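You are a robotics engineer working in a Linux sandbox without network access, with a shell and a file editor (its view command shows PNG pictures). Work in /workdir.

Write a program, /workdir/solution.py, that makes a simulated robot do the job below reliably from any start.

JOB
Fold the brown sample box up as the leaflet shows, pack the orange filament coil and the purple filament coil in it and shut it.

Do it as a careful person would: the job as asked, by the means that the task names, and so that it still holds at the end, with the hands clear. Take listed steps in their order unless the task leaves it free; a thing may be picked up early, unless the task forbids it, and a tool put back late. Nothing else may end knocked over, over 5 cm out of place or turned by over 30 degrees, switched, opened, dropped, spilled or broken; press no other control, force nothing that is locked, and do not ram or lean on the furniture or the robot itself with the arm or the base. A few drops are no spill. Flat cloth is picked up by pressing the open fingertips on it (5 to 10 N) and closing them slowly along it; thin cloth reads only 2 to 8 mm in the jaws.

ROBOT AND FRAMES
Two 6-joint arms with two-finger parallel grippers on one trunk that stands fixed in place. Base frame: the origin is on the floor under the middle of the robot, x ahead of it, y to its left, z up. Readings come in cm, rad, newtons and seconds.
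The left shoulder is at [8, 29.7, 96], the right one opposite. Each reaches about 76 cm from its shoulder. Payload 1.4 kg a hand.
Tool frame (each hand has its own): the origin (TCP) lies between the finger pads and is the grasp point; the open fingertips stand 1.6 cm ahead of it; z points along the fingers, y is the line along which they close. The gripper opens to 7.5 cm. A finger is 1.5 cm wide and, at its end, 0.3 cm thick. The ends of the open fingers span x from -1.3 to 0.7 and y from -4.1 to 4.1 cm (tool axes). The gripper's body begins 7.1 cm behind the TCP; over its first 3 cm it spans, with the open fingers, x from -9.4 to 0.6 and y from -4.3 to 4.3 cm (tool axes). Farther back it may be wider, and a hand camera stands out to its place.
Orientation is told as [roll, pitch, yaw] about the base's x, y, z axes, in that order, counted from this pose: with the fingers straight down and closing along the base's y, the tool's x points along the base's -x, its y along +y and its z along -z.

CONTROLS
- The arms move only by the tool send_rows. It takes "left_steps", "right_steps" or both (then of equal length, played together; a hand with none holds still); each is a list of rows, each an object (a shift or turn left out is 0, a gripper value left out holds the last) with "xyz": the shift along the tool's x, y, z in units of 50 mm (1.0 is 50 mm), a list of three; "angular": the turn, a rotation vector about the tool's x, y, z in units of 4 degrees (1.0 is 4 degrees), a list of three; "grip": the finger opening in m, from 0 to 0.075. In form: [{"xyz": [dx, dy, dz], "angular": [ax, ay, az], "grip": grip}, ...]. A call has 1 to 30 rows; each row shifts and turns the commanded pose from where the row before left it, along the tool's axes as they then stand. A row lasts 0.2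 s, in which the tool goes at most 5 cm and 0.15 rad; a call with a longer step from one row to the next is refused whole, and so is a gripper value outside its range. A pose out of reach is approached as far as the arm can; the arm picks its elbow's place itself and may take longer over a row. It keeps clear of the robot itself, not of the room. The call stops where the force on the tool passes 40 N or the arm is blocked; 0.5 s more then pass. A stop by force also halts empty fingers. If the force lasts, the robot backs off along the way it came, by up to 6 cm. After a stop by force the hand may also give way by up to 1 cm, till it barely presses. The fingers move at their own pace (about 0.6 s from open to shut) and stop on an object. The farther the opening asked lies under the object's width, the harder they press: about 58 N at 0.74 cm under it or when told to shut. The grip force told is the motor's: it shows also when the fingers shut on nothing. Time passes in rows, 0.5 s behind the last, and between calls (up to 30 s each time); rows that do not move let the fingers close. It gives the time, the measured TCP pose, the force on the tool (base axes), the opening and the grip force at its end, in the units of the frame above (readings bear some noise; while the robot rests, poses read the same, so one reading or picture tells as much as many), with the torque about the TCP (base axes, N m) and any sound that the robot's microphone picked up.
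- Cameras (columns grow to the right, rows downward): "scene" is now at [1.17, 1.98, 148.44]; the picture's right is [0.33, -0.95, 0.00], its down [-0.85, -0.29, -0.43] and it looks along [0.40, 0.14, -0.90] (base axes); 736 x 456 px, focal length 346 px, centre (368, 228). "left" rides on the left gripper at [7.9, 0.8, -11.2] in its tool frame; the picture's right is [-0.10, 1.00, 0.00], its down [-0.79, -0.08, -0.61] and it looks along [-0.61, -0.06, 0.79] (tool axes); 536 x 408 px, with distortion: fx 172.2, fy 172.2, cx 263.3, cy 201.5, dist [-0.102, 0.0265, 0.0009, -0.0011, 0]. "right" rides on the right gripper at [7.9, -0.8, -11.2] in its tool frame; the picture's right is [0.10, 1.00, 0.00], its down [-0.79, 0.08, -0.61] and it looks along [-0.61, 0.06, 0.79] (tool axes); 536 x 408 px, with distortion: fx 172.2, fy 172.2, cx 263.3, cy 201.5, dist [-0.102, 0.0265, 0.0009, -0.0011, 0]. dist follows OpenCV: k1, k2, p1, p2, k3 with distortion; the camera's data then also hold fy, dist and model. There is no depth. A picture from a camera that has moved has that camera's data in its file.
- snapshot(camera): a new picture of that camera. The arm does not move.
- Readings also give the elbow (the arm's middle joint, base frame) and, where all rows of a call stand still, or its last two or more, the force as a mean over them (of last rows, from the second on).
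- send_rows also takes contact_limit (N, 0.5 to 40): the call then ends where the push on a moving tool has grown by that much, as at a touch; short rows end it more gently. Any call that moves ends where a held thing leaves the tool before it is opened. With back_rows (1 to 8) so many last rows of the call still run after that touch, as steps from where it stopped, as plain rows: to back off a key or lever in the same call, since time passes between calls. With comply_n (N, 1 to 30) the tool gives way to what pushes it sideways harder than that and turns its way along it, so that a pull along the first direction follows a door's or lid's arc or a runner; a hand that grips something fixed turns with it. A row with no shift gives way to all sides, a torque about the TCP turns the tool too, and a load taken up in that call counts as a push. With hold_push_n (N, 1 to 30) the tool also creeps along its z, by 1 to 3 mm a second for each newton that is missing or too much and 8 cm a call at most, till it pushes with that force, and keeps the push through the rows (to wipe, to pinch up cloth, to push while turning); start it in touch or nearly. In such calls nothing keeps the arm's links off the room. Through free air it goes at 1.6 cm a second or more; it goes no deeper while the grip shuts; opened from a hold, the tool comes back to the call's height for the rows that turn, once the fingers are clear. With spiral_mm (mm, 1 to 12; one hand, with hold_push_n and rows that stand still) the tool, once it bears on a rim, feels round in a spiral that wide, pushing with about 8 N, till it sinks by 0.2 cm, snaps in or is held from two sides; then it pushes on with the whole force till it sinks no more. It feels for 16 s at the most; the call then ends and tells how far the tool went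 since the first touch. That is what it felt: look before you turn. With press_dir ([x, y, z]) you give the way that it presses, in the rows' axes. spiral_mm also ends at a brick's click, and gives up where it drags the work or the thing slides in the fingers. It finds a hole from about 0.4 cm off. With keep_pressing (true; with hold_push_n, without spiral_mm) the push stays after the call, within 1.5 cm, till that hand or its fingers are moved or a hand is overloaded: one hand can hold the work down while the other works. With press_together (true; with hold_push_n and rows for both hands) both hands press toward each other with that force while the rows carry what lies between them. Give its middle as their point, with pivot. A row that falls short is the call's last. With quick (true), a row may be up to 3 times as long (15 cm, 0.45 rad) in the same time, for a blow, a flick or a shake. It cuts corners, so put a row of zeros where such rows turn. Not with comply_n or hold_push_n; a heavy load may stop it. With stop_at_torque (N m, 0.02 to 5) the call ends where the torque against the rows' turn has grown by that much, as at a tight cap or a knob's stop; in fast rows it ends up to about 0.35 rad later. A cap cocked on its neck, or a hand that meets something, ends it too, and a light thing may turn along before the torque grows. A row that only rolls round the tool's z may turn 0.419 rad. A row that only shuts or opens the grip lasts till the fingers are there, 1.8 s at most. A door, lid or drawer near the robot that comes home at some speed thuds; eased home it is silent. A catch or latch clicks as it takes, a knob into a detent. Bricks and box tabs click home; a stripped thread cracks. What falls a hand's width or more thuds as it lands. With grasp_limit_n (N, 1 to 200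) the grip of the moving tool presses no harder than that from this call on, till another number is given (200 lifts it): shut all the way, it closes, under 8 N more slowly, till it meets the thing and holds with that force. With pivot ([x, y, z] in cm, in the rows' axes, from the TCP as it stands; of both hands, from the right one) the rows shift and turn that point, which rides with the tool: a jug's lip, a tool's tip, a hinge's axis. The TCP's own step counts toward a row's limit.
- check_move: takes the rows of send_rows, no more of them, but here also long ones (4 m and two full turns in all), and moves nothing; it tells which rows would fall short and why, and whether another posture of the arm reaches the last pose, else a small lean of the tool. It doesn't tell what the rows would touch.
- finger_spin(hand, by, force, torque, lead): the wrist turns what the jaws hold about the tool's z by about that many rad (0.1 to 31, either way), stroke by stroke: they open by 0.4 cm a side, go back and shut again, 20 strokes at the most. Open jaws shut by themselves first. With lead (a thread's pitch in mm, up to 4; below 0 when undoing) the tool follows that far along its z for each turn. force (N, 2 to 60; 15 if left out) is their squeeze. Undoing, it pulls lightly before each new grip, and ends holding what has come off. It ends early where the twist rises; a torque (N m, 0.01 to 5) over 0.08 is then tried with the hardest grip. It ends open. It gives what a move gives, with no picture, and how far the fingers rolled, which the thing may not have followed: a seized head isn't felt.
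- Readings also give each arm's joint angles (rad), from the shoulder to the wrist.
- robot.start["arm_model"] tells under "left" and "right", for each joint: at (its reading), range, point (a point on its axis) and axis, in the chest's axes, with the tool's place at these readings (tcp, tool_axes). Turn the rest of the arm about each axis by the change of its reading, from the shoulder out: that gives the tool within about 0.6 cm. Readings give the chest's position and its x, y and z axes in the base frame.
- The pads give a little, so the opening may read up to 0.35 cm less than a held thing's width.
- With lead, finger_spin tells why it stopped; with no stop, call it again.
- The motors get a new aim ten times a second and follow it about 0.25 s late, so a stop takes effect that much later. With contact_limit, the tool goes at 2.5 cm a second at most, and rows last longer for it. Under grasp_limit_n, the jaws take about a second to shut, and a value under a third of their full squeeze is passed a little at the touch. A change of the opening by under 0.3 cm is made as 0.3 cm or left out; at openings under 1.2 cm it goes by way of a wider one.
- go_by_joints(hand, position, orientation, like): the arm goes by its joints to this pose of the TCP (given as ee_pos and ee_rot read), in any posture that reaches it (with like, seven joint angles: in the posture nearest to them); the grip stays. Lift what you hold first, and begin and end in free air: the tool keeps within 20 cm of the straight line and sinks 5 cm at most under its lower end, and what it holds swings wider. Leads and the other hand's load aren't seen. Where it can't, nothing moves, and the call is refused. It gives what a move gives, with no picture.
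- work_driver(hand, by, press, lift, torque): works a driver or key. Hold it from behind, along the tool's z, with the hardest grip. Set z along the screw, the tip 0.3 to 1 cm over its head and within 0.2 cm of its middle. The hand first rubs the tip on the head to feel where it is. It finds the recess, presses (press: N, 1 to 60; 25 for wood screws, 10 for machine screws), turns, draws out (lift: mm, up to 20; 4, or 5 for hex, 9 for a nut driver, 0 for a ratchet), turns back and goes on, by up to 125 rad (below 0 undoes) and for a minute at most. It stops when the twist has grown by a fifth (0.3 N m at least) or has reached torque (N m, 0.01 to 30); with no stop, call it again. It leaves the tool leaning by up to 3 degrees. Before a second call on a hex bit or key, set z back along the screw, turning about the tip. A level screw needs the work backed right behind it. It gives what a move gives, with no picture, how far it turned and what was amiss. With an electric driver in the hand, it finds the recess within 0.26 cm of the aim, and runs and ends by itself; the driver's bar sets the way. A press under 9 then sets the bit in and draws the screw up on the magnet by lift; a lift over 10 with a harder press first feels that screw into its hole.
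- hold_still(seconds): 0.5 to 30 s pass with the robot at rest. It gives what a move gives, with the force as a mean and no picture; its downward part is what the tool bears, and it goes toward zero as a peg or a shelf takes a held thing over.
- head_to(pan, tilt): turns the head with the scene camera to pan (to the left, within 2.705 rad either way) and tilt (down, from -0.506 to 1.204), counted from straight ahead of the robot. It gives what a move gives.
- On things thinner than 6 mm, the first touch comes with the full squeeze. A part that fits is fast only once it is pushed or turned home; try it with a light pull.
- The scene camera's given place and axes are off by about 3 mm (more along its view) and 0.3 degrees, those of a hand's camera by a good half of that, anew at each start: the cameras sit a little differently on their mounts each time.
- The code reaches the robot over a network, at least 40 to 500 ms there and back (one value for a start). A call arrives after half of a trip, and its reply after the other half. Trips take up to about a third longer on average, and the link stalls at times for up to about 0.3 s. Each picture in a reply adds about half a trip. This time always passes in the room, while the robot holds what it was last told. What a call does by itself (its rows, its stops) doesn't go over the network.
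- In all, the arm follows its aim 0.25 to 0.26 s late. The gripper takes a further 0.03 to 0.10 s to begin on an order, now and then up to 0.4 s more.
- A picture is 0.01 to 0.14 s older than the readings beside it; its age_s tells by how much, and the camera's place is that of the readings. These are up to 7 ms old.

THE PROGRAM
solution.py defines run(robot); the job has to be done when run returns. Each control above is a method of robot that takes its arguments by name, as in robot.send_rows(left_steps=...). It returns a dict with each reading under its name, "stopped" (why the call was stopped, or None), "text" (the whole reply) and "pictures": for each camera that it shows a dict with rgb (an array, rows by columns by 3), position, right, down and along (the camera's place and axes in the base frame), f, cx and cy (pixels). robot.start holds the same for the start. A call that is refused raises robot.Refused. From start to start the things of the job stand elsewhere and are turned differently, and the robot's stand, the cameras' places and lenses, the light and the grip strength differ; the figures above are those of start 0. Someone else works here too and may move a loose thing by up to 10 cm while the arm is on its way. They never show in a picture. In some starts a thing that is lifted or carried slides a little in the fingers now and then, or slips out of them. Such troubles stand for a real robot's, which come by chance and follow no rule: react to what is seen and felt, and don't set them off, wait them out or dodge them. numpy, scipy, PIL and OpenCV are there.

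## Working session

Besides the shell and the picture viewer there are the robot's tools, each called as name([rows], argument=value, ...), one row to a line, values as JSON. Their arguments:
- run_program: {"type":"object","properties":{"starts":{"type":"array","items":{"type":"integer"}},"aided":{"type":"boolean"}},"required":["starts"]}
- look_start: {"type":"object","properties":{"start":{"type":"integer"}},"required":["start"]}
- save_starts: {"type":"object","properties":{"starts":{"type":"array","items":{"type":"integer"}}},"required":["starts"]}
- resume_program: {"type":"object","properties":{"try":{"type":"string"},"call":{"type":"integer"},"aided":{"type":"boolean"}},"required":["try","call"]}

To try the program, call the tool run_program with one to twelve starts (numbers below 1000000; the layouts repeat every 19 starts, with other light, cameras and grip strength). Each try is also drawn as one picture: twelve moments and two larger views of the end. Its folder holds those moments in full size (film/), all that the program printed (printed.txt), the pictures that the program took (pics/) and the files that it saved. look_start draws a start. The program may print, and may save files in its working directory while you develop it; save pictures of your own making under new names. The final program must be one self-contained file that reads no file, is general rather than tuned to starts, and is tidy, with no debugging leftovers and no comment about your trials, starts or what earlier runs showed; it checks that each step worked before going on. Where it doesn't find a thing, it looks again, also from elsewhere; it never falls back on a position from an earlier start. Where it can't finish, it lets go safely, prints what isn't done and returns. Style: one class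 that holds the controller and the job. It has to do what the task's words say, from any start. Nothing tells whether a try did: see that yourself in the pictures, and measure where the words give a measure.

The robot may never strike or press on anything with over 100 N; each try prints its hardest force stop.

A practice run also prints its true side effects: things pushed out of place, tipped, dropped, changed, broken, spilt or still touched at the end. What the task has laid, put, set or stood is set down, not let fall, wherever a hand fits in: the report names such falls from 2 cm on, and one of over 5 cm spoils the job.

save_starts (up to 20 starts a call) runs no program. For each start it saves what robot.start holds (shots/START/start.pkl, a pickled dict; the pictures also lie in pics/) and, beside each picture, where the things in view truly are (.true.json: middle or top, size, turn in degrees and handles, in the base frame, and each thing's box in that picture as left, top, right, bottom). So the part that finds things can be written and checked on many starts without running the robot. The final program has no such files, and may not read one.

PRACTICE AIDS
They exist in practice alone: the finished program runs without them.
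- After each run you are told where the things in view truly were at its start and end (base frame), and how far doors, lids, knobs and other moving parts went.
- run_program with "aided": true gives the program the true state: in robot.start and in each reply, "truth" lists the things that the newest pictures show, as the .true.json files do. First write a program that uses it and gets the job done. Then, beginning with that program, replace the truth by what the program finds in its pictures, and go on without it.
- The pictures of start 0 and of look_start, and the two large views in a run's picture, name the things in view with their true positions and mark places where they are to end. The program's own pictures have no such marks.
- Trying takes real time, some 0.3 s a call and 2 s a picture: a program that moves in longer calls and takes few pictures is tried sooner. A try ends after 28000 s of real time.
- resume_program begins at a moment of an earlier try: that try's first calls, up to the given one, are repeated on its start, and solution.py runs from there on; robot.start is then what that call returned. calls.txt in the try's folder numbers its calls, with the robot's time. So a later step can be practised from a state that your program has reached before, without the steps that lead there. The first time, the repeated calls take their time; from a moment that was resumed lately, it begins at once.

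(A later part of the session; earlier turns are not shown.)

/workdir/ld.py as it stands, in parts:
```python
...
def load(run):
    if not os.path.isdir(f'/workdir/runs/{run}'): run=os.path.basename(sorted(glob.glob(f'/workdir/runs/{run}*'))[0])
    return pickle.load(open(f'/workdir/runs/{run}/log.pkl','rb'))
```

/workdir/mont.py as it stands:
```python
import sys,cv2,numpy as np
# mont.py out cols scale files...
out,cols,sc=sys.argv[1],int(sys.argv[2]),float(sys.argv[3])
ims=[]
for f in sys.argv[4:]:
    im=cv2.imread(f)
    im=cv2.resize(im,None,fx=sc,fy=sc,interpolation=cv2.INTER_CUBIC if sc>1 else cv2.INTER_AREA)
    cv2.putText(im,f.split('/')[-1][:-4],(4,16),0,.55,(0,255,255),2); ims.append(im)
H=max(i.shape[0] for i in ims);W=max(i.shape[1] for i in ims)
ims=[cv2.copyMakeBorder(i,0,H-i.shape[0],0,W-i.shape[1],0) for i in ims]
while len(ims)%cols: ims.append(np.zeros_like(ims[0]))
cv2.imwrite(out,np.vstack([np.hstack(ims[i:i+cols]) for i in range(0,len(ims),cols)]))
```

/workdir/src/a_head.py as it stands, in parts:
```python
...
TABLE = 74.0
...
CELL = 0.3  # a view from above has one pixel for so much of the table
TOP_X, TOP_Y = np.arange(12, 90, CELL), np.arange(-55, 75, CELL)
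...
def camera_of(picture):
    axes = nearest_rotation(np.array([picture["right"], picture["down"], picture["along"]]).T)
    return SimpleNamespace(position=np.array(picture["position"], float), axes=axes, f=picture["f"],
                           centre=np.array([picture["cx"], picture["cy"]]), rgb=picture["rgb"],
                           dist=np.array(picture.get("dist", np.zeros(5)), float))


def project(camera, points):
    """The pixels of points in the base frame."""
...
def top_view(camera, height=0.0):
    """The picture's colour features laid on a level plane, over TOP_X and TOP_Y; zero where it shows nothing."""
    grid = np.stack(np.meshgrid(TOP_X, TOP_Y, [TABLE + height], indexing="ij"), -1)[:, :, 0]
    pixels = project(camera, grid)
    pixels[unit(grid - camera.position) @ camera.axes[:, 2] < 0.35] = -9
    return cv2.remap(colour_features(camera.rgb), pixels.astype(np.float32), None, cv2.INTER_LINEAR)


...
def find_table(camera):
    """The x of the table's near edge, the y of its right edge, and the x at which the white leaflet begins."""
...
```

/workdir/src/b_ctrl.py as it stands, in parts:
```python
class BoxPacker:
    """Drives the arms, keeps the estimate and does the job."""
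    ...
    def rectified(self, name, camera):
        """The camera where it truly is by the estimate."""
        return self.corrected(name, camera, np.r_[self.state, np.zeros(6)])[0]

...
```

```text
truly, parts that move: brown sample box left side turns from 90 (shut) to 0 (open) degrees: -0 at the start, -0 to 143.1 on the way, 90.1 at the end; brown sample box front wall turns from 90 (shut) to 0 (open) degrees: 0 at the start, -1.4 to 90.5 on the way, 89.5 at the end; brown sample box back wall turns from 90 (shut) to 0 (open) degrees: -0.1 at the start, -0.9 to 90.8 on the way, 88.8 at the end; brown sample box left front ear turns from 90 (shut) to 0 (open) degrees: 0 at the start, -18.2 to 149.7 on the way, 89.6 at the end; brown sample box left back ear turns from 90 (shut) to 0 (open) degrees: -0 at the start, -18.1 to 172 on the way, 98.6 at the end; brown sample box right side turns from 90 (shut) to 0 (open) degrees: -0 at the start, -0 to 141.5 on the way, 89.9 at the end; brown sample box wall top turns from 90 (shut) to 0 (open) degrees: -0 at the start, -0.8 to 90.4 on the way, 86.4 at the end; brown sample box inner wall turns from 90 (shut) to 0 (open) degrees: -0 at the start, -0 to 134 on the way, 92.9 at the end

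start 1127: the program ran to its end; ended at 1061 s after 430 calls; force stops 2, the hardest at 40 N; side effects: none; picture: runs/081_start1127/film.png
truly, at the start (base frame, cm): brown sample box middle [25.8, 12.2, 74.2], turned -11.0 degrees; orange filament coil middle [27.4, -16.3, 74.8], turned 105.0 degrees; brown sample box inside top [25.8, 12.4, 74.3], turned -11.0 degrees; purple filament coil middle [48.5, -13.2, 74.8], turned -168.0 degrees; brown sample box right side middle [36.2, 10.2, 74.2], turned to -0.0 degrees (shut 90.0, open 0.0); brown sample box back wall middle [27.9, 23.1, 74.2], turned to -0.1 degrees (shut 90.0, open 0.0); brown sample box right back ear middle [38.2, 20.7, 74.2], turned to -0.0 degrees (shut 90.0, open 0.0); brown sample box right front ear middle [34.1, -0.4, 74.2], turned to 0.0 degrees (shut 90.0, open 0.0); brown sample box front wall middle [23.7, 1.3, 74.2], turned to 0.0 degrees (shut 90.0, open 0.0); brown sample box left side middle [15.4, 14.3, 74.2], turned to -0.0 degrees (shut 90.0, open 0.0); brown sample box wall top middle [23.0, -1.8, 74.2], turned to -0.0 degrees (shut 90.0, open 0.0); brown sample box left back ear middle [17.5, 24.8, 74.2], turned to -0.0 degrees (shut 90.0, open 0.0); brown sample box inner wall middle [22.4, -5.0, 74.2], turned to -0.0 degrees (shut 90.0, open 0.0); brown sample box left front ear middle [13.4, 3.7, 74.1], turned to 0.0 degrees (shut 90.0, open 0.0); brown sample box lid middle [30.0, 33.4, 74.2], turned to 0.0 degrees (shut 90.0, open 0.0); brown sample box right lid wing middle [39.3, 31.9, 74.2], turned to -0.0 degrees (shut 90.0, open 0.0)
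truly, at the end (base frame, cm): brown sample box middle [38.5, 5.7, 74.1], turned 0.0 degrees; orange filament coil middle [38.6, 5.9, 75.1], turned 70.0 degrees; brown sample box inside top [38.5, 5.9, 74.3], turned 0.0 degrees; purple filament coil middle [38.0, 6.3, 76.8], turned 162.0 degrees; brown sample box left back ear middle [33.7, 13.0, 77.0], turned to 100.2 degrees (shut 90.0, open 0.0); brown sample box back wall middle [38.5, 13.9, 77.1], turned to 89.0 degrees (shut 90.0, open 0.0); third computer middle [11.5, 81.0, 82.6], turned 150.0 degrees; brown sample box right back ear middle [43.2, 13.1, 77.0], turned to 99.8 degrees (shut 90.0, open 0.0); leaflet middle [61.5, 26.9, 87.3], turned -81.0 degrees; brown sample box wall top middle [38.5, -2.1, 80.0], turned to 87.6 degrees (shut 90.0, open 0.0); brown sample box front wall middle [38.5, -2.5, 77.1], turned to 89.5 degrees (shut 90.0, open 0.0); brown sample box left lid wing middle [31.6, 6.0, 77.4], turned to 98.6 degrees (shut 90.0, open 0.0); brown sample box lid middle [38.5, 6.3, 79.6], turned to 93.3 degrees (shut 90.0, open 0.0); brown sample box left side middle [30.9, 5.7, 77.1], turned to 90.4 degrees (shut 90.0, open 0.0); brown sample box inner wall middle [38.5, -1.8, 77.1], turned to 91.7 degrees (shut 90.0, open 0.0); brown sample box lid flap middle [38.5, -1.4, 76.9], turned to 86.7 degrees (shut 90.0, open 0.0)
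truly, parts that move: brown sample box right side turns from 90 (shut) to 0 (open) degrees: -0 at the start, -0 to 142.2 on the way, 90.1 at the end; brown sample box back wall turns from 90 (shut) to 0 (open) degrees: -0.1 at the start, -1.3 to 90.8 on the way, 89 at the end; brown sample box right back ear turns from 90 (shut) to 0 (open) degrees: -0 at the start, -15.8 to 172 on the way, 99.8 at the end; brown sample box right front ear turns from 90 (shut) to 0 (open) degrees: 0 at the start, -15.8 to 148.9 on the way, 89.6 at the end; brown sample box front wall turns from 90 (shut) to 0 (open) degrees: 0 at the start, -0.5 to 91.9 on the way, 89.5 at the end; brown sample box left side turns from 90 (shut) to 0 (open) degrees: -0 at the start, -0 to 143.7 on the way, 90.4 at the end; brown sample box wall top turns from 90 (shut) to 0 (open) degrees: -0 at the start, -0.7 to 91.5 on the way, 87.6 at the end; brown sample box left back ear turns from 90 (shut) to 0 (open) degrees: -0 at the start, -19.8 to 172 on the way, 100.2 at the end
```

```bash
cd /workdir; cat runs/081*/printed.txt | wc -c; cat > leaf.py <<'EOF'
import pickle,sys,glob,numpy as np
for d in sorted(sum([glob.glob('runs/'+p+'*') for p in sys.argv[1:]],[])):
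    try: log=pickle.load(open(d+'/log.pkl','rb'))
    except Exception: continue
    seen={}
    for e in log:
        for t in e['reply'].get('truth',[]):
            if not t['name'].startswith('brown') and 'coil' not in t['name']:
                seen.setdefault(t['name'],[]).append((e['n'],np.array(t['centre']),t.get('yaw'),t.get('tilt')))
    n=int(d.split('start')[1]); out=''
    for k,v in seen.items():
        mv=[np.linalg.norm(x[1]-v[0][1]) for x in v]
        if k=='leaflet' or max(mv)>0.05:
            first=next((x[0] for x,m in zip(v,mv) if m>0.05),None)
            out+=f" {k} {v[0][1]} moved {max(mv):.1f} first@{first} tilt {max(x[3] or 0 for x in v)}"
    print(d[5:],n%19,out,flush=True)
EOF
python3 leaf.py 077 078
python3 mont.py m.png 6 0.42 $(for r in runs/080* runs/081*; do ls $r/pics/*_right.png | tail -1; done)
```

```text
0
077_start1042 16  leaflet [71.5 34.3 87.3] moved 0.0 first@None tilt 0
077_start1047 2  leaflet [77.6 26.  87.3] moved 0.0 first@None tilt 0
077_start1050 5  leaflet [77.6 23.4 87.3] moved 0.0 first@None tilt 0
077_start1051 6  leaflet [60.7 26.9 87.3] moved 1.9 first@107 tilt 0
077_start1053 8  leaflet [77.9 14.7 87.3] moved 0.0 first@None tilt 0
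077_start1055 10  leaflet [77.3 33.  87.3] moved 0.0 first@None tilt 0
077_start1058 13  leaflet [81.1 24.4 87.3] moved 0.0 first@None tilt 0
077_start1059 14  leaflet [81.5 19.3 87.3] moved 0.0 first@None tilt 0
077_start1060 15  leaflet [81.5 18.7 87.3] moved 0.0 first@None tilt 0
077_start1061 16  leaflet [71.5 34.3 87.3] moved 0.0 first@None tilt 0
077_start1062 17  leaflet [77.  15.9 87.3] moved 0.0 first@None tilt 0
077_start830 13  leaflet [81.1 24.4 87.3] moved 0.0 first@None tilt 0
078_start1050 5  leaflet [77.6 23.4 87.3] moved 0.0 first@None tilt 0
078_start1053 8  leaflet [77.9 14.7 87.3] moved 0.0 first@None tilt 0
078_start1064 0  leaflet [68.1 28.4 87.3] moved 0.0 first@None tilt 0
078_start1065 1  leaflet [65.9 26.2 87.3] moved 0.0 first@None tilt 0
078_start1067 3  leaflet [65.8 27.7 87.3] moved 0.0 first@None tilt 0
078_start1068 4  leaflet [61.6 41.8 87.3] moved 0.0 first@None tilt 0
078_start1071 7  leaflet [64.8 28.8 87.3] moved 0.0 first@None tilt 0
078_start1073 9  leaflet [72.9 28.3 87.3] moved 0.0 first@None tilt 0
078_start1075 11  leaflet [66.7 19.8 87.3] moved 0.0 first@None tilt 0
078_start1076 12  leaflet [67.3 24.2 87.3] moved 0.0 first@None tilt 0
078_start1077 13  leaflet [81.1 24.4 87.3] moved 0.0 first@None tilt 0
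078_start1082 18  leaflet [61.8 34.1 87.3] moved 0.0 first@None tilt 0
```

View /workdir/m.png

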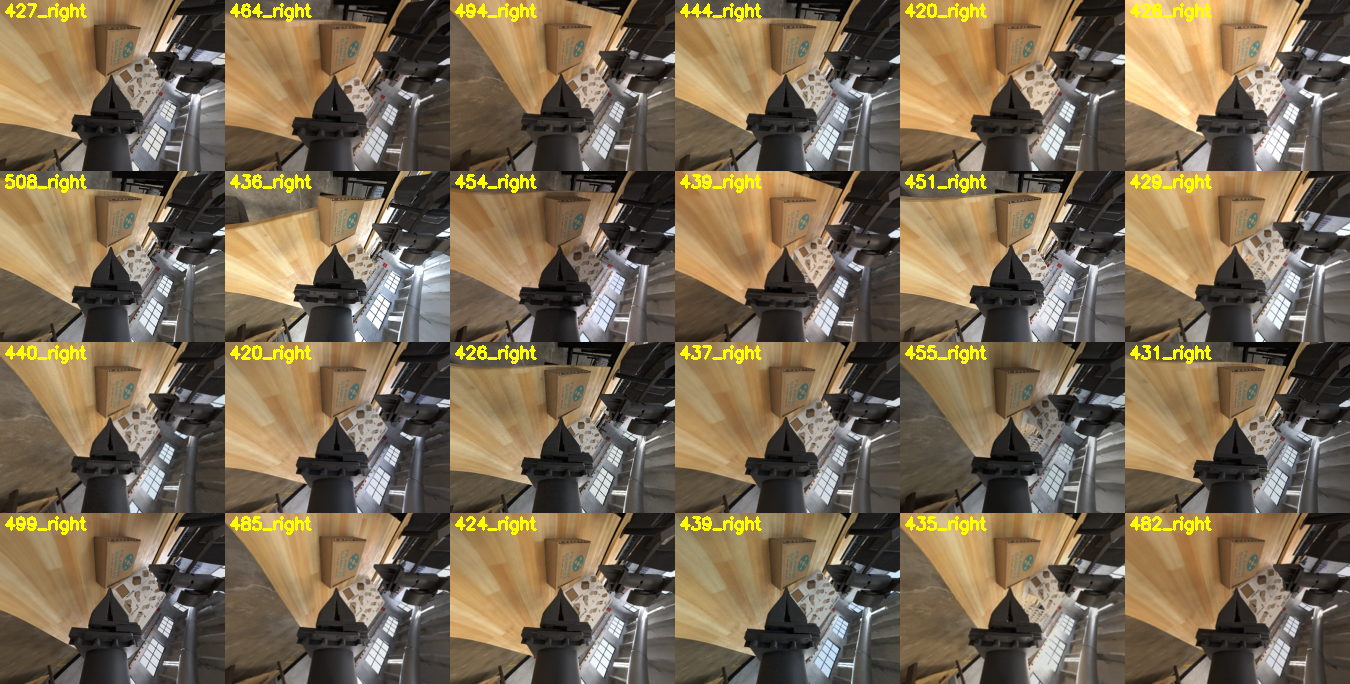

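```bash
cd /workdir && python3 - <<'EOF'
import pickle,numpy as np
log=pickle.load(open('runs/077_start1051/log.pkl','rb'))
last=None
for e in log:
    for t in e['reply'].get('truth',[]):
        if t['name']=='leaflet':
            s=(t['centre'],t['yaw'])
            if s!=last: print(e['n'],e['call'],t if last is None else s)
            last=s
print(log[20]['extra'])
EOF
grep -n "DONE" runs/077_start1051/trace.txt | cut -c1-200 | head -8; awk '/^#(8[0-9]|9[0-9]|10[0-9]|11[0-9]|12[0-9]) /' runs/077_start1051/trace.txt | cut -c1-210; grep -n "def find_table" -A22 src/a_head.py
```

```text
3 send_rows {'name': 'leaflet', 'centre': [60.7, 26.9, 87.3], 'size': [42.0, 19.3, 26.5], 'yaw': -79.0, 'tilt': 0, 'foot_top_z': [74.0, 100.5]}
107 send_rows ([61.0, 26.9, 87.3], -79.0)
115 send_rows ([61.4, 27.0, 87.3], -80.0)
123 send_rows ([61.6, 26.9, 87.3], -81.0)
170 send_rows ([62.6, 26.9, 87.3], -83.0)
{'clicks': 0, 'wary': True, 'table': namespace(near=np.float64(26.100000000000033), right=np.float64(-27.70000000000026), far=np.float64(49.20000000000009)), 'near_x': np.float64(39.10000000000004), 'far_x': np.float64(33.0), 'front_place': (38, 8.0, 0), 'lid_place': (38, 6, 0), 'coils': {'purple': array([ 48.6, -13. ]), 'orange': array([ 27.3, -16. ])}, 'meant': {'left': (array([29.5281755 , 27.430362  , 86.53906842]), array([[-0.48643019,  0.70920345,  0.51030983],
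       [ 0.66167102,  0.68044438, -0.31493953],
       [-0.57059366,  0.18446113, -0.80024807]]), np.float64(0.0)), 'right': (array([ 49.61143363, -17.72652988,  74.89666527]), array([[-0.88616822, -0.39338782,  0.24485076],
       [-0.3894825 ,  0.91864371,  0.06631073],
       [-0.25101645, -0.03660263, -0.96729054]]), np.float64(5.5))}, 'is_shut': False}
14:DONE 15 t=28 clear_coils |  | box(25.8,12.2,-11.3)
30:DONE 28 t=53 clear_coils |  | box(25.8,12.2,-11.3)
40:DONE 38 t=73 lay_out |  | box(31.2,17.7,-3.6)
60:DONE 59 t=118 fold_up | inner=42 | box(33.1,20.4,-0.4)
61:DONE 59 t=118 fold_up | inner=42 | box(33.1,20.4,-0.4)
87:DONE 85 t=178 raise_side | inner=41 Sf=69 | box(33.3,16.2,-0.4)
88:DONE 85 t=178 raise_side | inner=41 Sf=69 | box(33.3,16.2,-0.4)
102:DONE 99 t=205 raise_side | inner=41 Sf=81 | box(33.1,16.3,0.5)
#80 t=169 L(5.5,3.0,2.8) d(-0.3,0.1,0) F(-1,2,10) g0.2 inner=41 Sf=124 | box(32.5,16.8,-0.2)
#82 t=176 L(4.6,3.0,7.0) d(-0.1,0.2,-0.2) F(0,1,-3) g7.5 inner=41 Sf=69 | box(33.3,16.2,-0.4)
#83 see left share 0.63 (1) est inner=43 Sf=69 (33.0,16.5,-0.4) TRUE inner=41 Sf=69 | box(33.3,16.2,-0.4)
#84 t=178 L(-2.4,3.0,9.0) d(0.3,0,0) F(5,-2,0) g7.5 inner=41 Sf=69 | box(33.3,16.2,-0.4)
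#85 see left share 0.62 (1) est inner=43 Sf=70 (33.1,16.4,-0.4) TRUE inner=41 Sf=69 | box(33.3,16.2,-0.4)
#86 t=180 L(11.6,4.1,10.0) d(-0.4,0.2,0) F(-8,1,-1) g0.0 inner=41 Sf=69 | box(33.3,16.2,-0.4)
#87 t=184 R(-2.6,-5.7,9.9) d(-0.2,0,0) F(-5,-5,0) g0.0 inner=41 Sf=69 | box(33.3,16.2,-0.4)
#88 see right share 0.80 (1) est inner=43 Sf=70 (33.2,16.6,-0.3) TRUE inner=41 Sf=69 | box(33.3,16.2,-0.4)
#89 t=187 R(-2.5,-4.0,0.3) d(0.1,0,0.1) F(0,1,6) g0.0 inner=41 Sf=69 | box(33.3,16.2,-0.4)
#90 t=188 R(-2.5,-4.0,0.3) d(-0.1,-0.1,0) F(0,0,10) g0.0 inner=41 Sf=69 | box(33.3,16.2,-0.4)
#91 t=192 L(3.9,4.0,3.1) d(0.7,-0.1,0.4) F(8,1,2) g0.0 inner=41 Sf=135 | box(33.3,16.2,-0.4)
#92 t=193 L(3.9,4.0,3.1) d(0.4,-0.1,0.4) F(7,0,1) g0.0 inner=41 Sf=137 EfF=-3 EfB=-3 | box(33.2,16.2,0.2)
#93 t=194 L(3.9,4.0,3.1) d(0.1,-0.1,0.4) F(7,1,3) g0.0 inner=41 Sf=138 EfF=-6 EfB=-6 | box(33.1,16.2,0.4)
#94 t=195 L(3.9,4.0,2.9) d(-0.1,0,0.4) F(4,1,8) g0.0 inner=41 Sf=139 EfF=-8 EfB=-8 | box(33.1,16.2,0.5)
#96 t=199 L(9.1,4.0,10.0) d(0,0.2,-0.1) F(-1,-1,-3) g0.0 inner=41 Sf=81 | box(33.1,16.2,0.5)
#97 t=204 R(-2.5,-31.0,13.9) d(-0.2,0,0) F(5,2,0) g0.0 inner=41 Sf=81 | box(33.1,16.3,0.5)
#98 t=205 L(-2.3,3.0,9.0) d(0.2,-0.3,-0.2) F(5,-3,-1) g7.5 inner=41 Sf=81 | box(33.1,16.3,0.5)
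#99 see left share 0.65 (1) est inner=43 Sf=82 (33.0,16.5,0.4) TRUE inner=41 Sf=81 | box(33.1,16.3,0.5)
#100 t=210 L(1.9,11.1,8.9) d(0.1,0.1,-0.2) F(4,1,-1) g0.0 R(1.8,-11.1,8.9) d(-0.3,0,-0.1) F(-5,-5,0) g0.0 inner=41 Sf=81 | box(33.1,16.3,0.5)
#101 see left share 0.76 (1) est inner=43 Sf=82 (33.0,16.5,0.6) TRUE inner=41 Sf=81 | box(33.1,16.3,0.5)
#102 see right share 0.84 (1) est inner=43 Sf=82 (33.0,16.5,0.6) TRUE inner=41 Sf=81 | box(33.1,16.3,0.5)
#103 t=214 L(2.0,11.0,0.3) d(0,0.1,0.2) F(-1,-1,16) g0.0 R(2.0,-11.0,0.3) d(-0.3,-0.1,0) F(1,1,9) g0.0 inner=41 Sf=81 | box(33.1,16.3,0.2)
#104 t=216 L(2.0,11.0,0.3) d(-1.5,0,0.2) F(-11,0,16) g0.0 R(2.0,-11.0,0.3) d(0.3,-0.6,0) F(-8,-4,9) g0.0 inner=40 Sf=81 | box(38.0,16.5,3.8)
#105 t=219 L(2.0,11.0,9.0) d(-0.3,-0.2,0) F(-1,0,-3) g0.0 R(2.0,-11.0,9.0) d(-0.3,-0.2,-0.3) F(-0,-1,-2) g0.0 inner=40 Sf=81 | box(38.0,16.5,4.1)
#106 see left share 0.71 (1) est inner=43 Sf=82 (38.0,16.7,3.9) TRUE inner=40 Sf=81 | box(38.0,16.5,4.1)
#107 t=222 R(-8.4,-41.1,13.9) d(-0.2,0,0.2) F(4,1,0) g0.0 inner=40? Sf=81 | box(38.0,16.5,4.0)
#108 t=225 L(2.0,11.0,9.0) d(0.3,-0.1,-0.2) F(6,2,-0) g0.0 R(1.0,-11.2,8.8) d(-0.3,-0.1,-0.1) F(-5,-4,0) g0.0 inner=40 Sf=81 | box(38.0,16.5,4.1)
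#109 see left share 0.72 (1) est inner=43 Sf=82 (38.0,16.7,4.1) TRUE inner=40 Sf=81 | box(38.0,16.5,4.1)
#110 see right share 0.85 (1) est inner=43 Sf=82 (38.0,16.7,4.1) TRUE inner=40 Sf=81 | box(38.0,16.5,4.1)
#111 t=230 L(2.0,11.0,0.3) d(0,0.1,0.2) F(2,-2,12) g0.0 R(1.3,-11.0,0.3) d(-0.4,0.1,0) F(0,1,7) g0.0 inner=40 Sf=81 | box(38.0,16.5,4.1)
#112 t=231 L(2.0,11.0,0.3) d(-0.4,0,0.3) F(-10,-1,14) g0.0 R(1.3,-11.0,0.3) d(1.8,0,0.4) F(3,1,1) g0.0 inner=40 Sf=81 | box(39.3,16.6,5.3)
#113 t=233 L(2.0,11.0,9.0) d(0.1,-0.3,0) F(-1,0,-3) g0.0 R(1.3,-11.0,9.0) d(-0.2,-0.1,-0.3) F(-1,-1,-3) g0.0 inner=40 Sf=81 | box(39.2,16.6,5.1)
#114 see left share 0.70 (1) est inner=43 Sf=82 (39.1,16.7,5.2) TRUE inner=40 Sf=81 | box(39.2,16.6,5.1)
#115 t=237 R(-10.4,-40.9,13.9) d(-0.2,0.1,0) F(5,2,1) g0.0 inner=40? Sf=81 | box(39.2,16.6,5.1)
#116 t=240 L(1.9,11.0,9.0) d(0.2,-0.1,-0.3) F(5,2,-2) g0.0 R(-0.3,-11.2,8.9) d(-0.4,-0.1,-0.2) F(-6,-4,0) g0.0 inner=40 Sf=81 | box(39.2,16.6,5.1)
#117 see left share 0.72 (1) est inner=43 Sf=82 (39.1,16.8,5.3) TRUE inner=40 Sf=81 | box(39.2,16.6,5.1)
#118 see right share 0.86 (1) est inner=43 Sf=82 (39.1,16.8,5.3) TRUE inner=40 Sf=81 | box(39.2,16.6,5.1)
#119 t=244 L(1.9,11.0,0.3) d(0.1,0,0.2) F(0,-3,12) g0.0 R(-0.1,-11.0,0.3) d(-0.5,0.1,-0.1) F(0,1,8) g0.0 inner=40 Sf=81 | box(39.2,16.6,5.1)
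#120 t=245 L(1.9,11.0,0.3) d(-0.5,-0.1,0.2) F(-9,-1,14) g0.0 R(-0.1,-11.0,0.3) d(-0.6,-0.1,0.1) F(9,0,6) g0.0 inner=40 Sf=81 | box(39.1,16.5,4.2)
#121 t=248 L(1.9,11.0,9.0) d(0.1,-0.3,-0.1) F(-1,0,-2) g0.0 R(-0.1,-11.0,9.0) d(0.3,-0.4,-0.4) F(-0,-2,-3) g0.0 inner=40 Sf=81 | box(39.2,16.5,4.4)
#122 see left share 0.73 (1) est inner=43 Sf=82 (39.1,16.7,4.3) TRUE inner=40 Sf=81 | box(39.2,16.5,4.4)
#123 t=251 R(-9.8,-41.0,13.9) d(-0.2,0,0.1) F(4,1,0) g0.0 inner=40? Sf=81 | box(39.2,16.5,4.4)
#124 t=254 L(1.7,11.0,9.0) d(0.4,-0.1,-0.2) F(5,2,-1) g0.0 R(-0.1,-11.2,8.9) d(-0.1,0.3,0.1) F(-5,-4,0) g0.0 inner=40 Sf=81 | box(39.2,16.5,4.4)
#125 see left share 0.71 (1) est inner=43 Sf=82 (39.1,16.8,4.4) TRUE inner=40 Sf=81 | box(39.2,16.5,4.4)
#126 see right share 0.84 (1) est inner=43 Sf=82 (39.1,16.8,4.4) TRUE inner=40 Sf=81 | box(39.2,16.5,4.4)
#127 t=258 L(1.8,11.0,0.3) d(0.1,0,0.2) F(0,-1,14) g0.0 R(0.1,-11.0,0.3) d(-0.5,0,-0.1) F(0,0,8) g0.0 inner=40 Sf=81 | box(39.2,16.5,4.4)
#128 t=260 L(1.8,11.0,0.3) d(-0.5,-0.1,0.2) F(-10,-2,16) g0.0 R(0.1,-11.0,0.3) d(-0.4,0.1,0.1) F(8,2,5) g0.0 inner=40 Sf=81 | box(39.1,16.5,4.2)
#129 t=262 L(1.8,11.0,9.0) d(0.2,-0.3,-0.1) F(0,0,-3) g0.0 R(0.1,-11.0,9.0) d(0.3,-0.4,-0.3) F(-1,-0,-3) g0.0 inner=40 Sf=81 | box(39.1,16.5,4.2)
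337:def find_table(camera):
338-    """The x of the table's near edge, the y of its right edge, and the x at which the white leaflet begins."""
339-    view = top_view(camera)
340-
341-    def edge(places, lines, inside):
342-        profile = np.percentile(lines @ [1, 0.3, 0.5], 70, axis=1)
343-        on_table = profile > np.median(profile[np.abs(places - inside) < 6]) - 0.27
344-        return places[np.cumsum(np.where(on_table, 1, -1)[places < inside]).argmin()]
345-
346-    near = edge(TOP_X, view[:, np.abs(TOP_Y - 12) < 30], 44)
347-    right = edge(TOP_Y, view[np.abs(TOP_X - near - 25) < 20].swapaxes(0, 1), -8)
348-    wood = np.median(view[np.abs(TOP_X - near - 20) < 18][:, np.abs(TOP_Y - right - 30) < 28], (0, 1))
349-    white = (view[..., 1] < 0.5 * wood[1]) & (view[..., 0] > wood[0] - 0.15) & (view[..., 2] > -0.6)
350-    white = cv2.morphologyEx(np.uint8(white), cv2.MORPH_OPEN, np.ones((2, 8), np.uint8))
351-    rows = white[:, np.abs(TOP_Y - 22) < 18].any(1) & (TOP_X > near + 20)
352-    return SimpleNamespace(near=near, right=right, far=TOP_X[rows.argmax() if rows.any() else -1])
353-
354-
355-def likely_places(camera, state, turns, count=4):
356-    """Where the box's edges, turned by any of so many degrees, best match the picture: x, y and yaw."""
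357-    edges = edge_profiles(camera, colour_features(camera.rgb), state, 0)
358-    if edges is None:
359-        return []
```

```bash
cd /workdir && cat > tb2.py <<'EOF'
import pickle,sys,glob,numpy as np
out=[]
for d in sorted(sum([glob.glob('runs/'+p+'*') for p in sys.argv[1:]],[])):
    try: log=pickle.load(open(d+'/log.pkl','rb'))
    except Exception: continue
    tb=log[-1]['extra'].get('table'); comp=leaf=None
    if tb is None: continue
    for e in log:
        for t in e['reply'].get('truth',[]):
            if t['name']=='third computer': comp=t['centre']
            if t['name']=='leaflet' and leaf is None: leaf=(t['centre'],t['yaw'])
    sc=[e for e in log if e['call']=='snapshot' and e['kw']['camera']=='scene'][0]
    i=log.index(sc) if False else [k for k,e in enumerate(log) if e is sc][0]
    n=int(d.split('start')[1])
    out.append(dict(run=d,n=n,pic=sc['reply']['pictures']['scene'],state=log[i+1]['state'],tb=tb,comp=comp,leaf=leaf))
out.sort(key=lambda o:o['n']%19)
pickle.dump(out,open('v/tables.pkl','wb'))
for o in out: print(o['n']%19,o['run'][5:],'near %.1f right %.1f far %.1f'%(o['tb'].near,o['tb'].right,o['tb'].far),o['comp'],o['leaf'])
EOF
python3 tb2.py 070 071 072 073 074 076 077 078 079
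```

```text
Traceback (most recent call last):
  File "/workdir/tb2.py", line 15, in <module>
    out.append(dict(run=d,n=n,pic=sc['reply']['pictures']['scene'],state=log[i+1]['state'],tb=tb,comp=comp,leaf=leaf))
                                  ~~~~~~~~~~~~~~~~~~~~~~~^^^^^^^^^
KeyError: 'scene'
```

```bash
cd /workdir && sed -i "s/    n=int(d.split('start')\[1\])/    if 'scene' not in sc['reply']['pictures']: continue\n    n=int(d.split('start')[1])/" tb2.py && python3 tb2.py 070 071 072 073 074 076 077 078 079 | cut -c1-130
```

```text
0 070_start627 near 19.5 right -17.8 far 58.5 None ([68.1, 28.4, 87.3], -92.0)
0 078_start1064 near 19.8 right -18.4 far 58.8 None ([68.1, 28.4, 87.3], -92.0)
0 079_start1064 near 19.5 right -18.4 far 58.8 None None
0 079_start627 near 19.5 right -17.8 far 58.5 None None
1 070_start590 near 20.1 right -32.5 far 56.7 [16.5, 76.0, 82.6] ([65.9, 26.2, 87.3], -86.0)
1 078_start1065 near 20.1 right -32.5 far 56.1 [16.5, 76.0, 82.6] ([65.9, 26.2, 87.3], -86.0)
2 070_start572 near 30.0 right -33.1 far 68.7 [26.5, 76.0, 82.6] ([77.6, 26.0, 87.3], -96.0)
2 071_start724 near 29.1 right -33.7 far 67.2 [26.5, 76.0, 82.6] ([77.6, 26.0, 87.3], -96.0)
2 077_start1047 near 29.1 right -33.1 far 67.2 [26.5, 76.0, 82.6] ([77.6, 26.0, 87.3], -96.0)
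3 078_start1067 near 25.2 right -33.1 far 55.2 [16.5, 76.0, 82.6] ([65.8, 27.7, 87.3], -79.0)
3 079_start1067 near 25.2 right -33.1 far 55.2 [16.5, 76.0, 82.6] None
4 070_start669 near 20.1 right -17.5 far 52.8 None ([61.7, 41.8, 87.3], -84.0)
4 078_start1068 near 19.8 right -17.8 far 52.5 None ([61.6, 41.8, 87.3], -84.0)
4 079_start1068 near 19.8 right -17.8 far 52.8 None ([61.6, 41.8, 87.3], -84.0)
4 079_start669 near 20.1 right -17.5 far 52.8 None ([61.7, 41.8, 87.3], -84.0)
5 077_start1050 near 28.8 right -32.8 far 67.2 [26.5, 76.0, 82.6] ([77.6, 23.4, 87.3], -85.0)
5 078_start1050 near 28.8 right -32.8 far 67.2 [26.5, 76.0, 82.6] ([77.6, 23.4, 87.3], -85.0)
6 077_start1051 near 26.1 right -27.7 far 49.2 [11.5, 81.0, 82.6] ([60.7, 26.9, 87.3], -79.0)
7 070_start615 near 19.8 right -32.8 far 55.2 [16.5, 76.0, 82.6] ([64.8, 28.8, 87.3], -88.0)
7 078_start1071 near 20.4 right -33.1 far 56.1 [16.5, 76.0, 82.6] ([64.8, 28.8, 87.3], -88.0)
7 079_start1071 near 20.4 right -33.1 far 56.1 [16.5, 76.0, 82.6] ([64.8, 28.8, 87.3], -88.0)
8 070_start502 near 29.1 right -32.5 far 69.0 [26.5, 76.0, 82.6] ([77.9, 14.7, 87.3], -92.0)
8 077_start1053 near 28.8 right -32.5 far 68.4 [26.5, 76.0, 82.6] ([77.9, 14.7, 87.3], -92.0)
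8 078_start1053 near 28.8 right -32.5 far 68.4 [26.5, 76.0, 82.6] ([77.9, 14.7, 87.3], -92.0)
8 079_start1053 near 28.8 right -32.5 far 68.4 [26.5, 76.0, 82.6] None
9 070_start655 near 24.9 right -17.8 far 63.0 None ([72.9, 28.3, 87.3], -87.0)
9 078_start1073 near 24.9 right -18.1 far 63.3 None ([72.9, 28.3, 87.3], -87.0)
9 079_start1073 near 24.9 right -18.1 far 63.3 None None
10 070_start694 near 28.5 right -28.3 far 66.6 [26.5, 81.0, 82.6] ([77.3, 33.0, 87.3], -94.0)
10 077_start1055 near 29.4 right -28.0 far 67.5 [26.5, 81.0, 82.6] ([77.3, 33.0, 87.3], -94.0)
11 071_start733 near 19.8 right -32.8 far 56.7 [16.5, 76.0, 82.6] ([66.7, 19.8, 87.3], -86.0)
11 078_start1075 near 20.4 right -32.8 far 57.0 [16.5, 76.0, 82.6] ([66.7, 19.8, 87.3], -86.0)
12 071_start791 near 21.0 right -28.9 far 59.1 [16.5, 81.0, 82.6] ([67.3, 24.2, 87.3], -91.0)
12 078_start1076 near 20.7 right -28.6 far 59.1 [16.5, 81.0, 82.6] ([67.3, 24.2, 87.3], -91.0)
12 079_start1076 near 20.7 right -28.6 far 59.1 [16.5, 81.0, 82.6] None
13 070_start526 near 33.6 right -27.4 far 71.7 [31.5, 81.0, 82.6] ([81.1, 24.4, 87.3], -93.0)
13 076_start830 near 32.4 right -28.6 far 71.7 [31.5, 81.0, 82.6] ([81.1, 24.4, 87.3], -93.0)
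13 077_start1058 near 33.0 right -27.4 far 71.4 [31.5, 81.0, 82.6] ([81.1, 24.4, 87.3], -93.0)
13 077_start830 near 32.4 right -28.6 far 71.7 [31.5, 81.0, 82.6] ([81.1, 24.4, 87.3], -93.0)
13 078_start1077 near 33.0 right -28.0 far 71.4 [31.5, 81.0, 82.6] ([81.1, 24.4, 87.3], -93.0)
13 079_start1077 near 33.3 right -28.0 far 71.4 [31.5, 81.0, 82.6] None
14 070_start489 near 31.8 right -32.5 far 71.7 [31.5, 76.0, 82.6] ([81.5, 19.3, 87.3], -89.0)
14 071_start717 near 31.5 right -33.4 far 72.0 [31.5, 76.0, 82.6] ([81.5, 19.3, 87.3], -89.0)
14 077_start1059 near 32.7 right -32.5 far 72.3 [31.5, 76.0, 82.6] ([81.5, 19.3, 87.3], -89.0)
15 070_start547 near 34.5 right -28.6 far 72.9 [31.5, 81.0, 82.6] ([81.5, 18.6, 87.3], -89.0)
15 077_start1060 near 33.9 right -27.4 far 72.6 [31.5, 81.0, 82.6] ([81.5, 18.7, 87.3], -89.0)
16 071_start738 near 24.3 right -27.4 far 60.9 [21.5, 81.0, 82.6] ([71.5, 34.3, 87.3], -94.0)
16 076_start1042 near 24.9 right -27.7 far 62.4 [21.5, 81.0, 82.6] ([71.5, 34.3, 87.3], -94.0)
16 077_start1042 near 24.9 right -27.7 far 62.4 [21.5, 81.0, 82.6] ([71.5, 34.3, 87.3], -94.0)
16 077_start1061 near 24.0 right -27.7 far 61.8 [21.5, 81.0, 82.6] ([71.5, 34.3, 87.3], -94.0)
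17 070_start568 near 29.4 right -32.8 far 66.9 [26.5, 76.0, 82.6] ([77.0, 15.9, 87.3], -98.0)
17 071_start758 near 28.8 right -33.1 far 66.3 [26.5, 76.0, 82.6] ([77.0, 15.9, 87.3], -98.0)
17 077_start1062 near 28.8 right -33.1 far 66.0 [26.5, 76.0, 82.6] ([77.0, 15.9, 87.3], -98.0)
17 079_start568 near 29.4 right -32.8 far 66.9 [26.5, 76.0, 82.6] None
17 079_start758 near 28.8 right -33.1 far 66.6 [26.5, 76.0, 82.6] None
18 078_start1082 near 18.6 right -27.7 far 52.2 [11.5, 81.0, 82.6] ([61.8, 34.1, 87.3], -86.0)
```

```bash
cd /workdir && grep -n "def top_view" -A12 src/a_head.py && cat > tb3.py <<'EOF'
from ld import *
out=pickle.load(open('v/tables.pkl','rb'))
ims=[]
for o in out:
    if o['run'][5:] not in('077_start1051','078_start1067','078_start1082','078_start1076'): continue
    b=BoxPacker.__new__(BoxPacker); b.state=o['state']; cam=b.rectified('scene',camera_of(o['pic']))
    grid=np.stack([*np.meshgrid(TOP_X,TOP_Y,indexing='ij'),np.full((len(TOP_X),len(TOP_Y)),TABLE)],-1)
    im=cv2.remap(cam.rgb,project(cam,grid).astype(np.float32),None,cv2.INTER_LINEAR)[...,::-1].copy()
    t=find_table(cam)
    for x in (t.near,t.far): cv2.line(im,(0,int((x-12)/CELL)),(433,int((x-12)/CELL)),(0,255,0),1)
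    ims.append(im[::-1,::-1])
    view=top_view(cam); p=np.percentile(view[:,np.abs(TOP_Y-12)<30]@[1,.3,.5],70,axis=1)
    print(o['run'],np.median(p[np.abs(TOP_X-44)<6]).round(2),p[:130:5])
cv2.imwrite('m.png',cv2.resize(np.vstack([np.hstack(ims[:2]),np.hstack(ims[2:])]),None,fx=1.4,fy=1.4))
EOF
python3 tb3.py
```

```text
289:def top_view(camera, height=0.0):
290-    """The picture's colour features laid on a level plane, over TOP_X and TOP_Y; zero where it shows nothing."""
291-    grid = np.stack(np.meshgrid(TOP_X, TOP_Y, [TABLE + height], indexing="ij"), -1)[:, :, 0]
292-    pixels = project(camera, grid)
293-    pixels[unit(grid - camera.position) @ camera.axes[:, 2] < 0.35] = -9
294-    return cv2.remap(colour_features(camera.rgb), pixels.astype(np.float32), None, cv2.INTER_LINEAR)
295-
296-
297-def peak_of(scores):
298-    """The best of the scores over a view from above, and its x and y."""
299-    row, column = np.unravel_index(scores.argmax(), scores.shape)
300-    return scores[row, column], np.array([TOP_X[row], TOP_Y[column]])
301-
runs/078_start1067 5.54 [4.28 4.26 4.25 4.24 4.24 4.79 5.15 5.2  5.21 5.27 5.3  5.34 5.33 5.34 5.34 5.35 5.36 5.36 5.35 5.5  5.52 5.54 5.54 5.58 5.57 5.55]
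runs/077_start1051 5.47 [4.2  4.2  4.17 4.17 4.18 4.94 5.   5.07 5.13 5.17 5.22 5.24 5.23 5.26 5.27 5.26 5.29 5.45 5.48 5.48 5.48 5.48 5.47 5.45 5.44 5.44]
runs/078_start1076 5.27 [4.26 4.24 4.23 4.22 4.21 4.2  5.03 5.28 5.36 5.42 5.41 5.38 5.25 5.25 5.24 5.25 5.25 5.26 5.27 5.27 5.26 5.26 5.23 5.27 5.32 5.39]
runs/078_start1082 5.36 [4.27 4.27 4.26 4.25 4.25 5.34 5.41 5.46 5.49 5.53 5.46 5.42 5.38 5.35 5.34 5.33 5.35 5.35 5.35 5.35 5.36 5.37 5.37 5.37 5.35 5.38]
```

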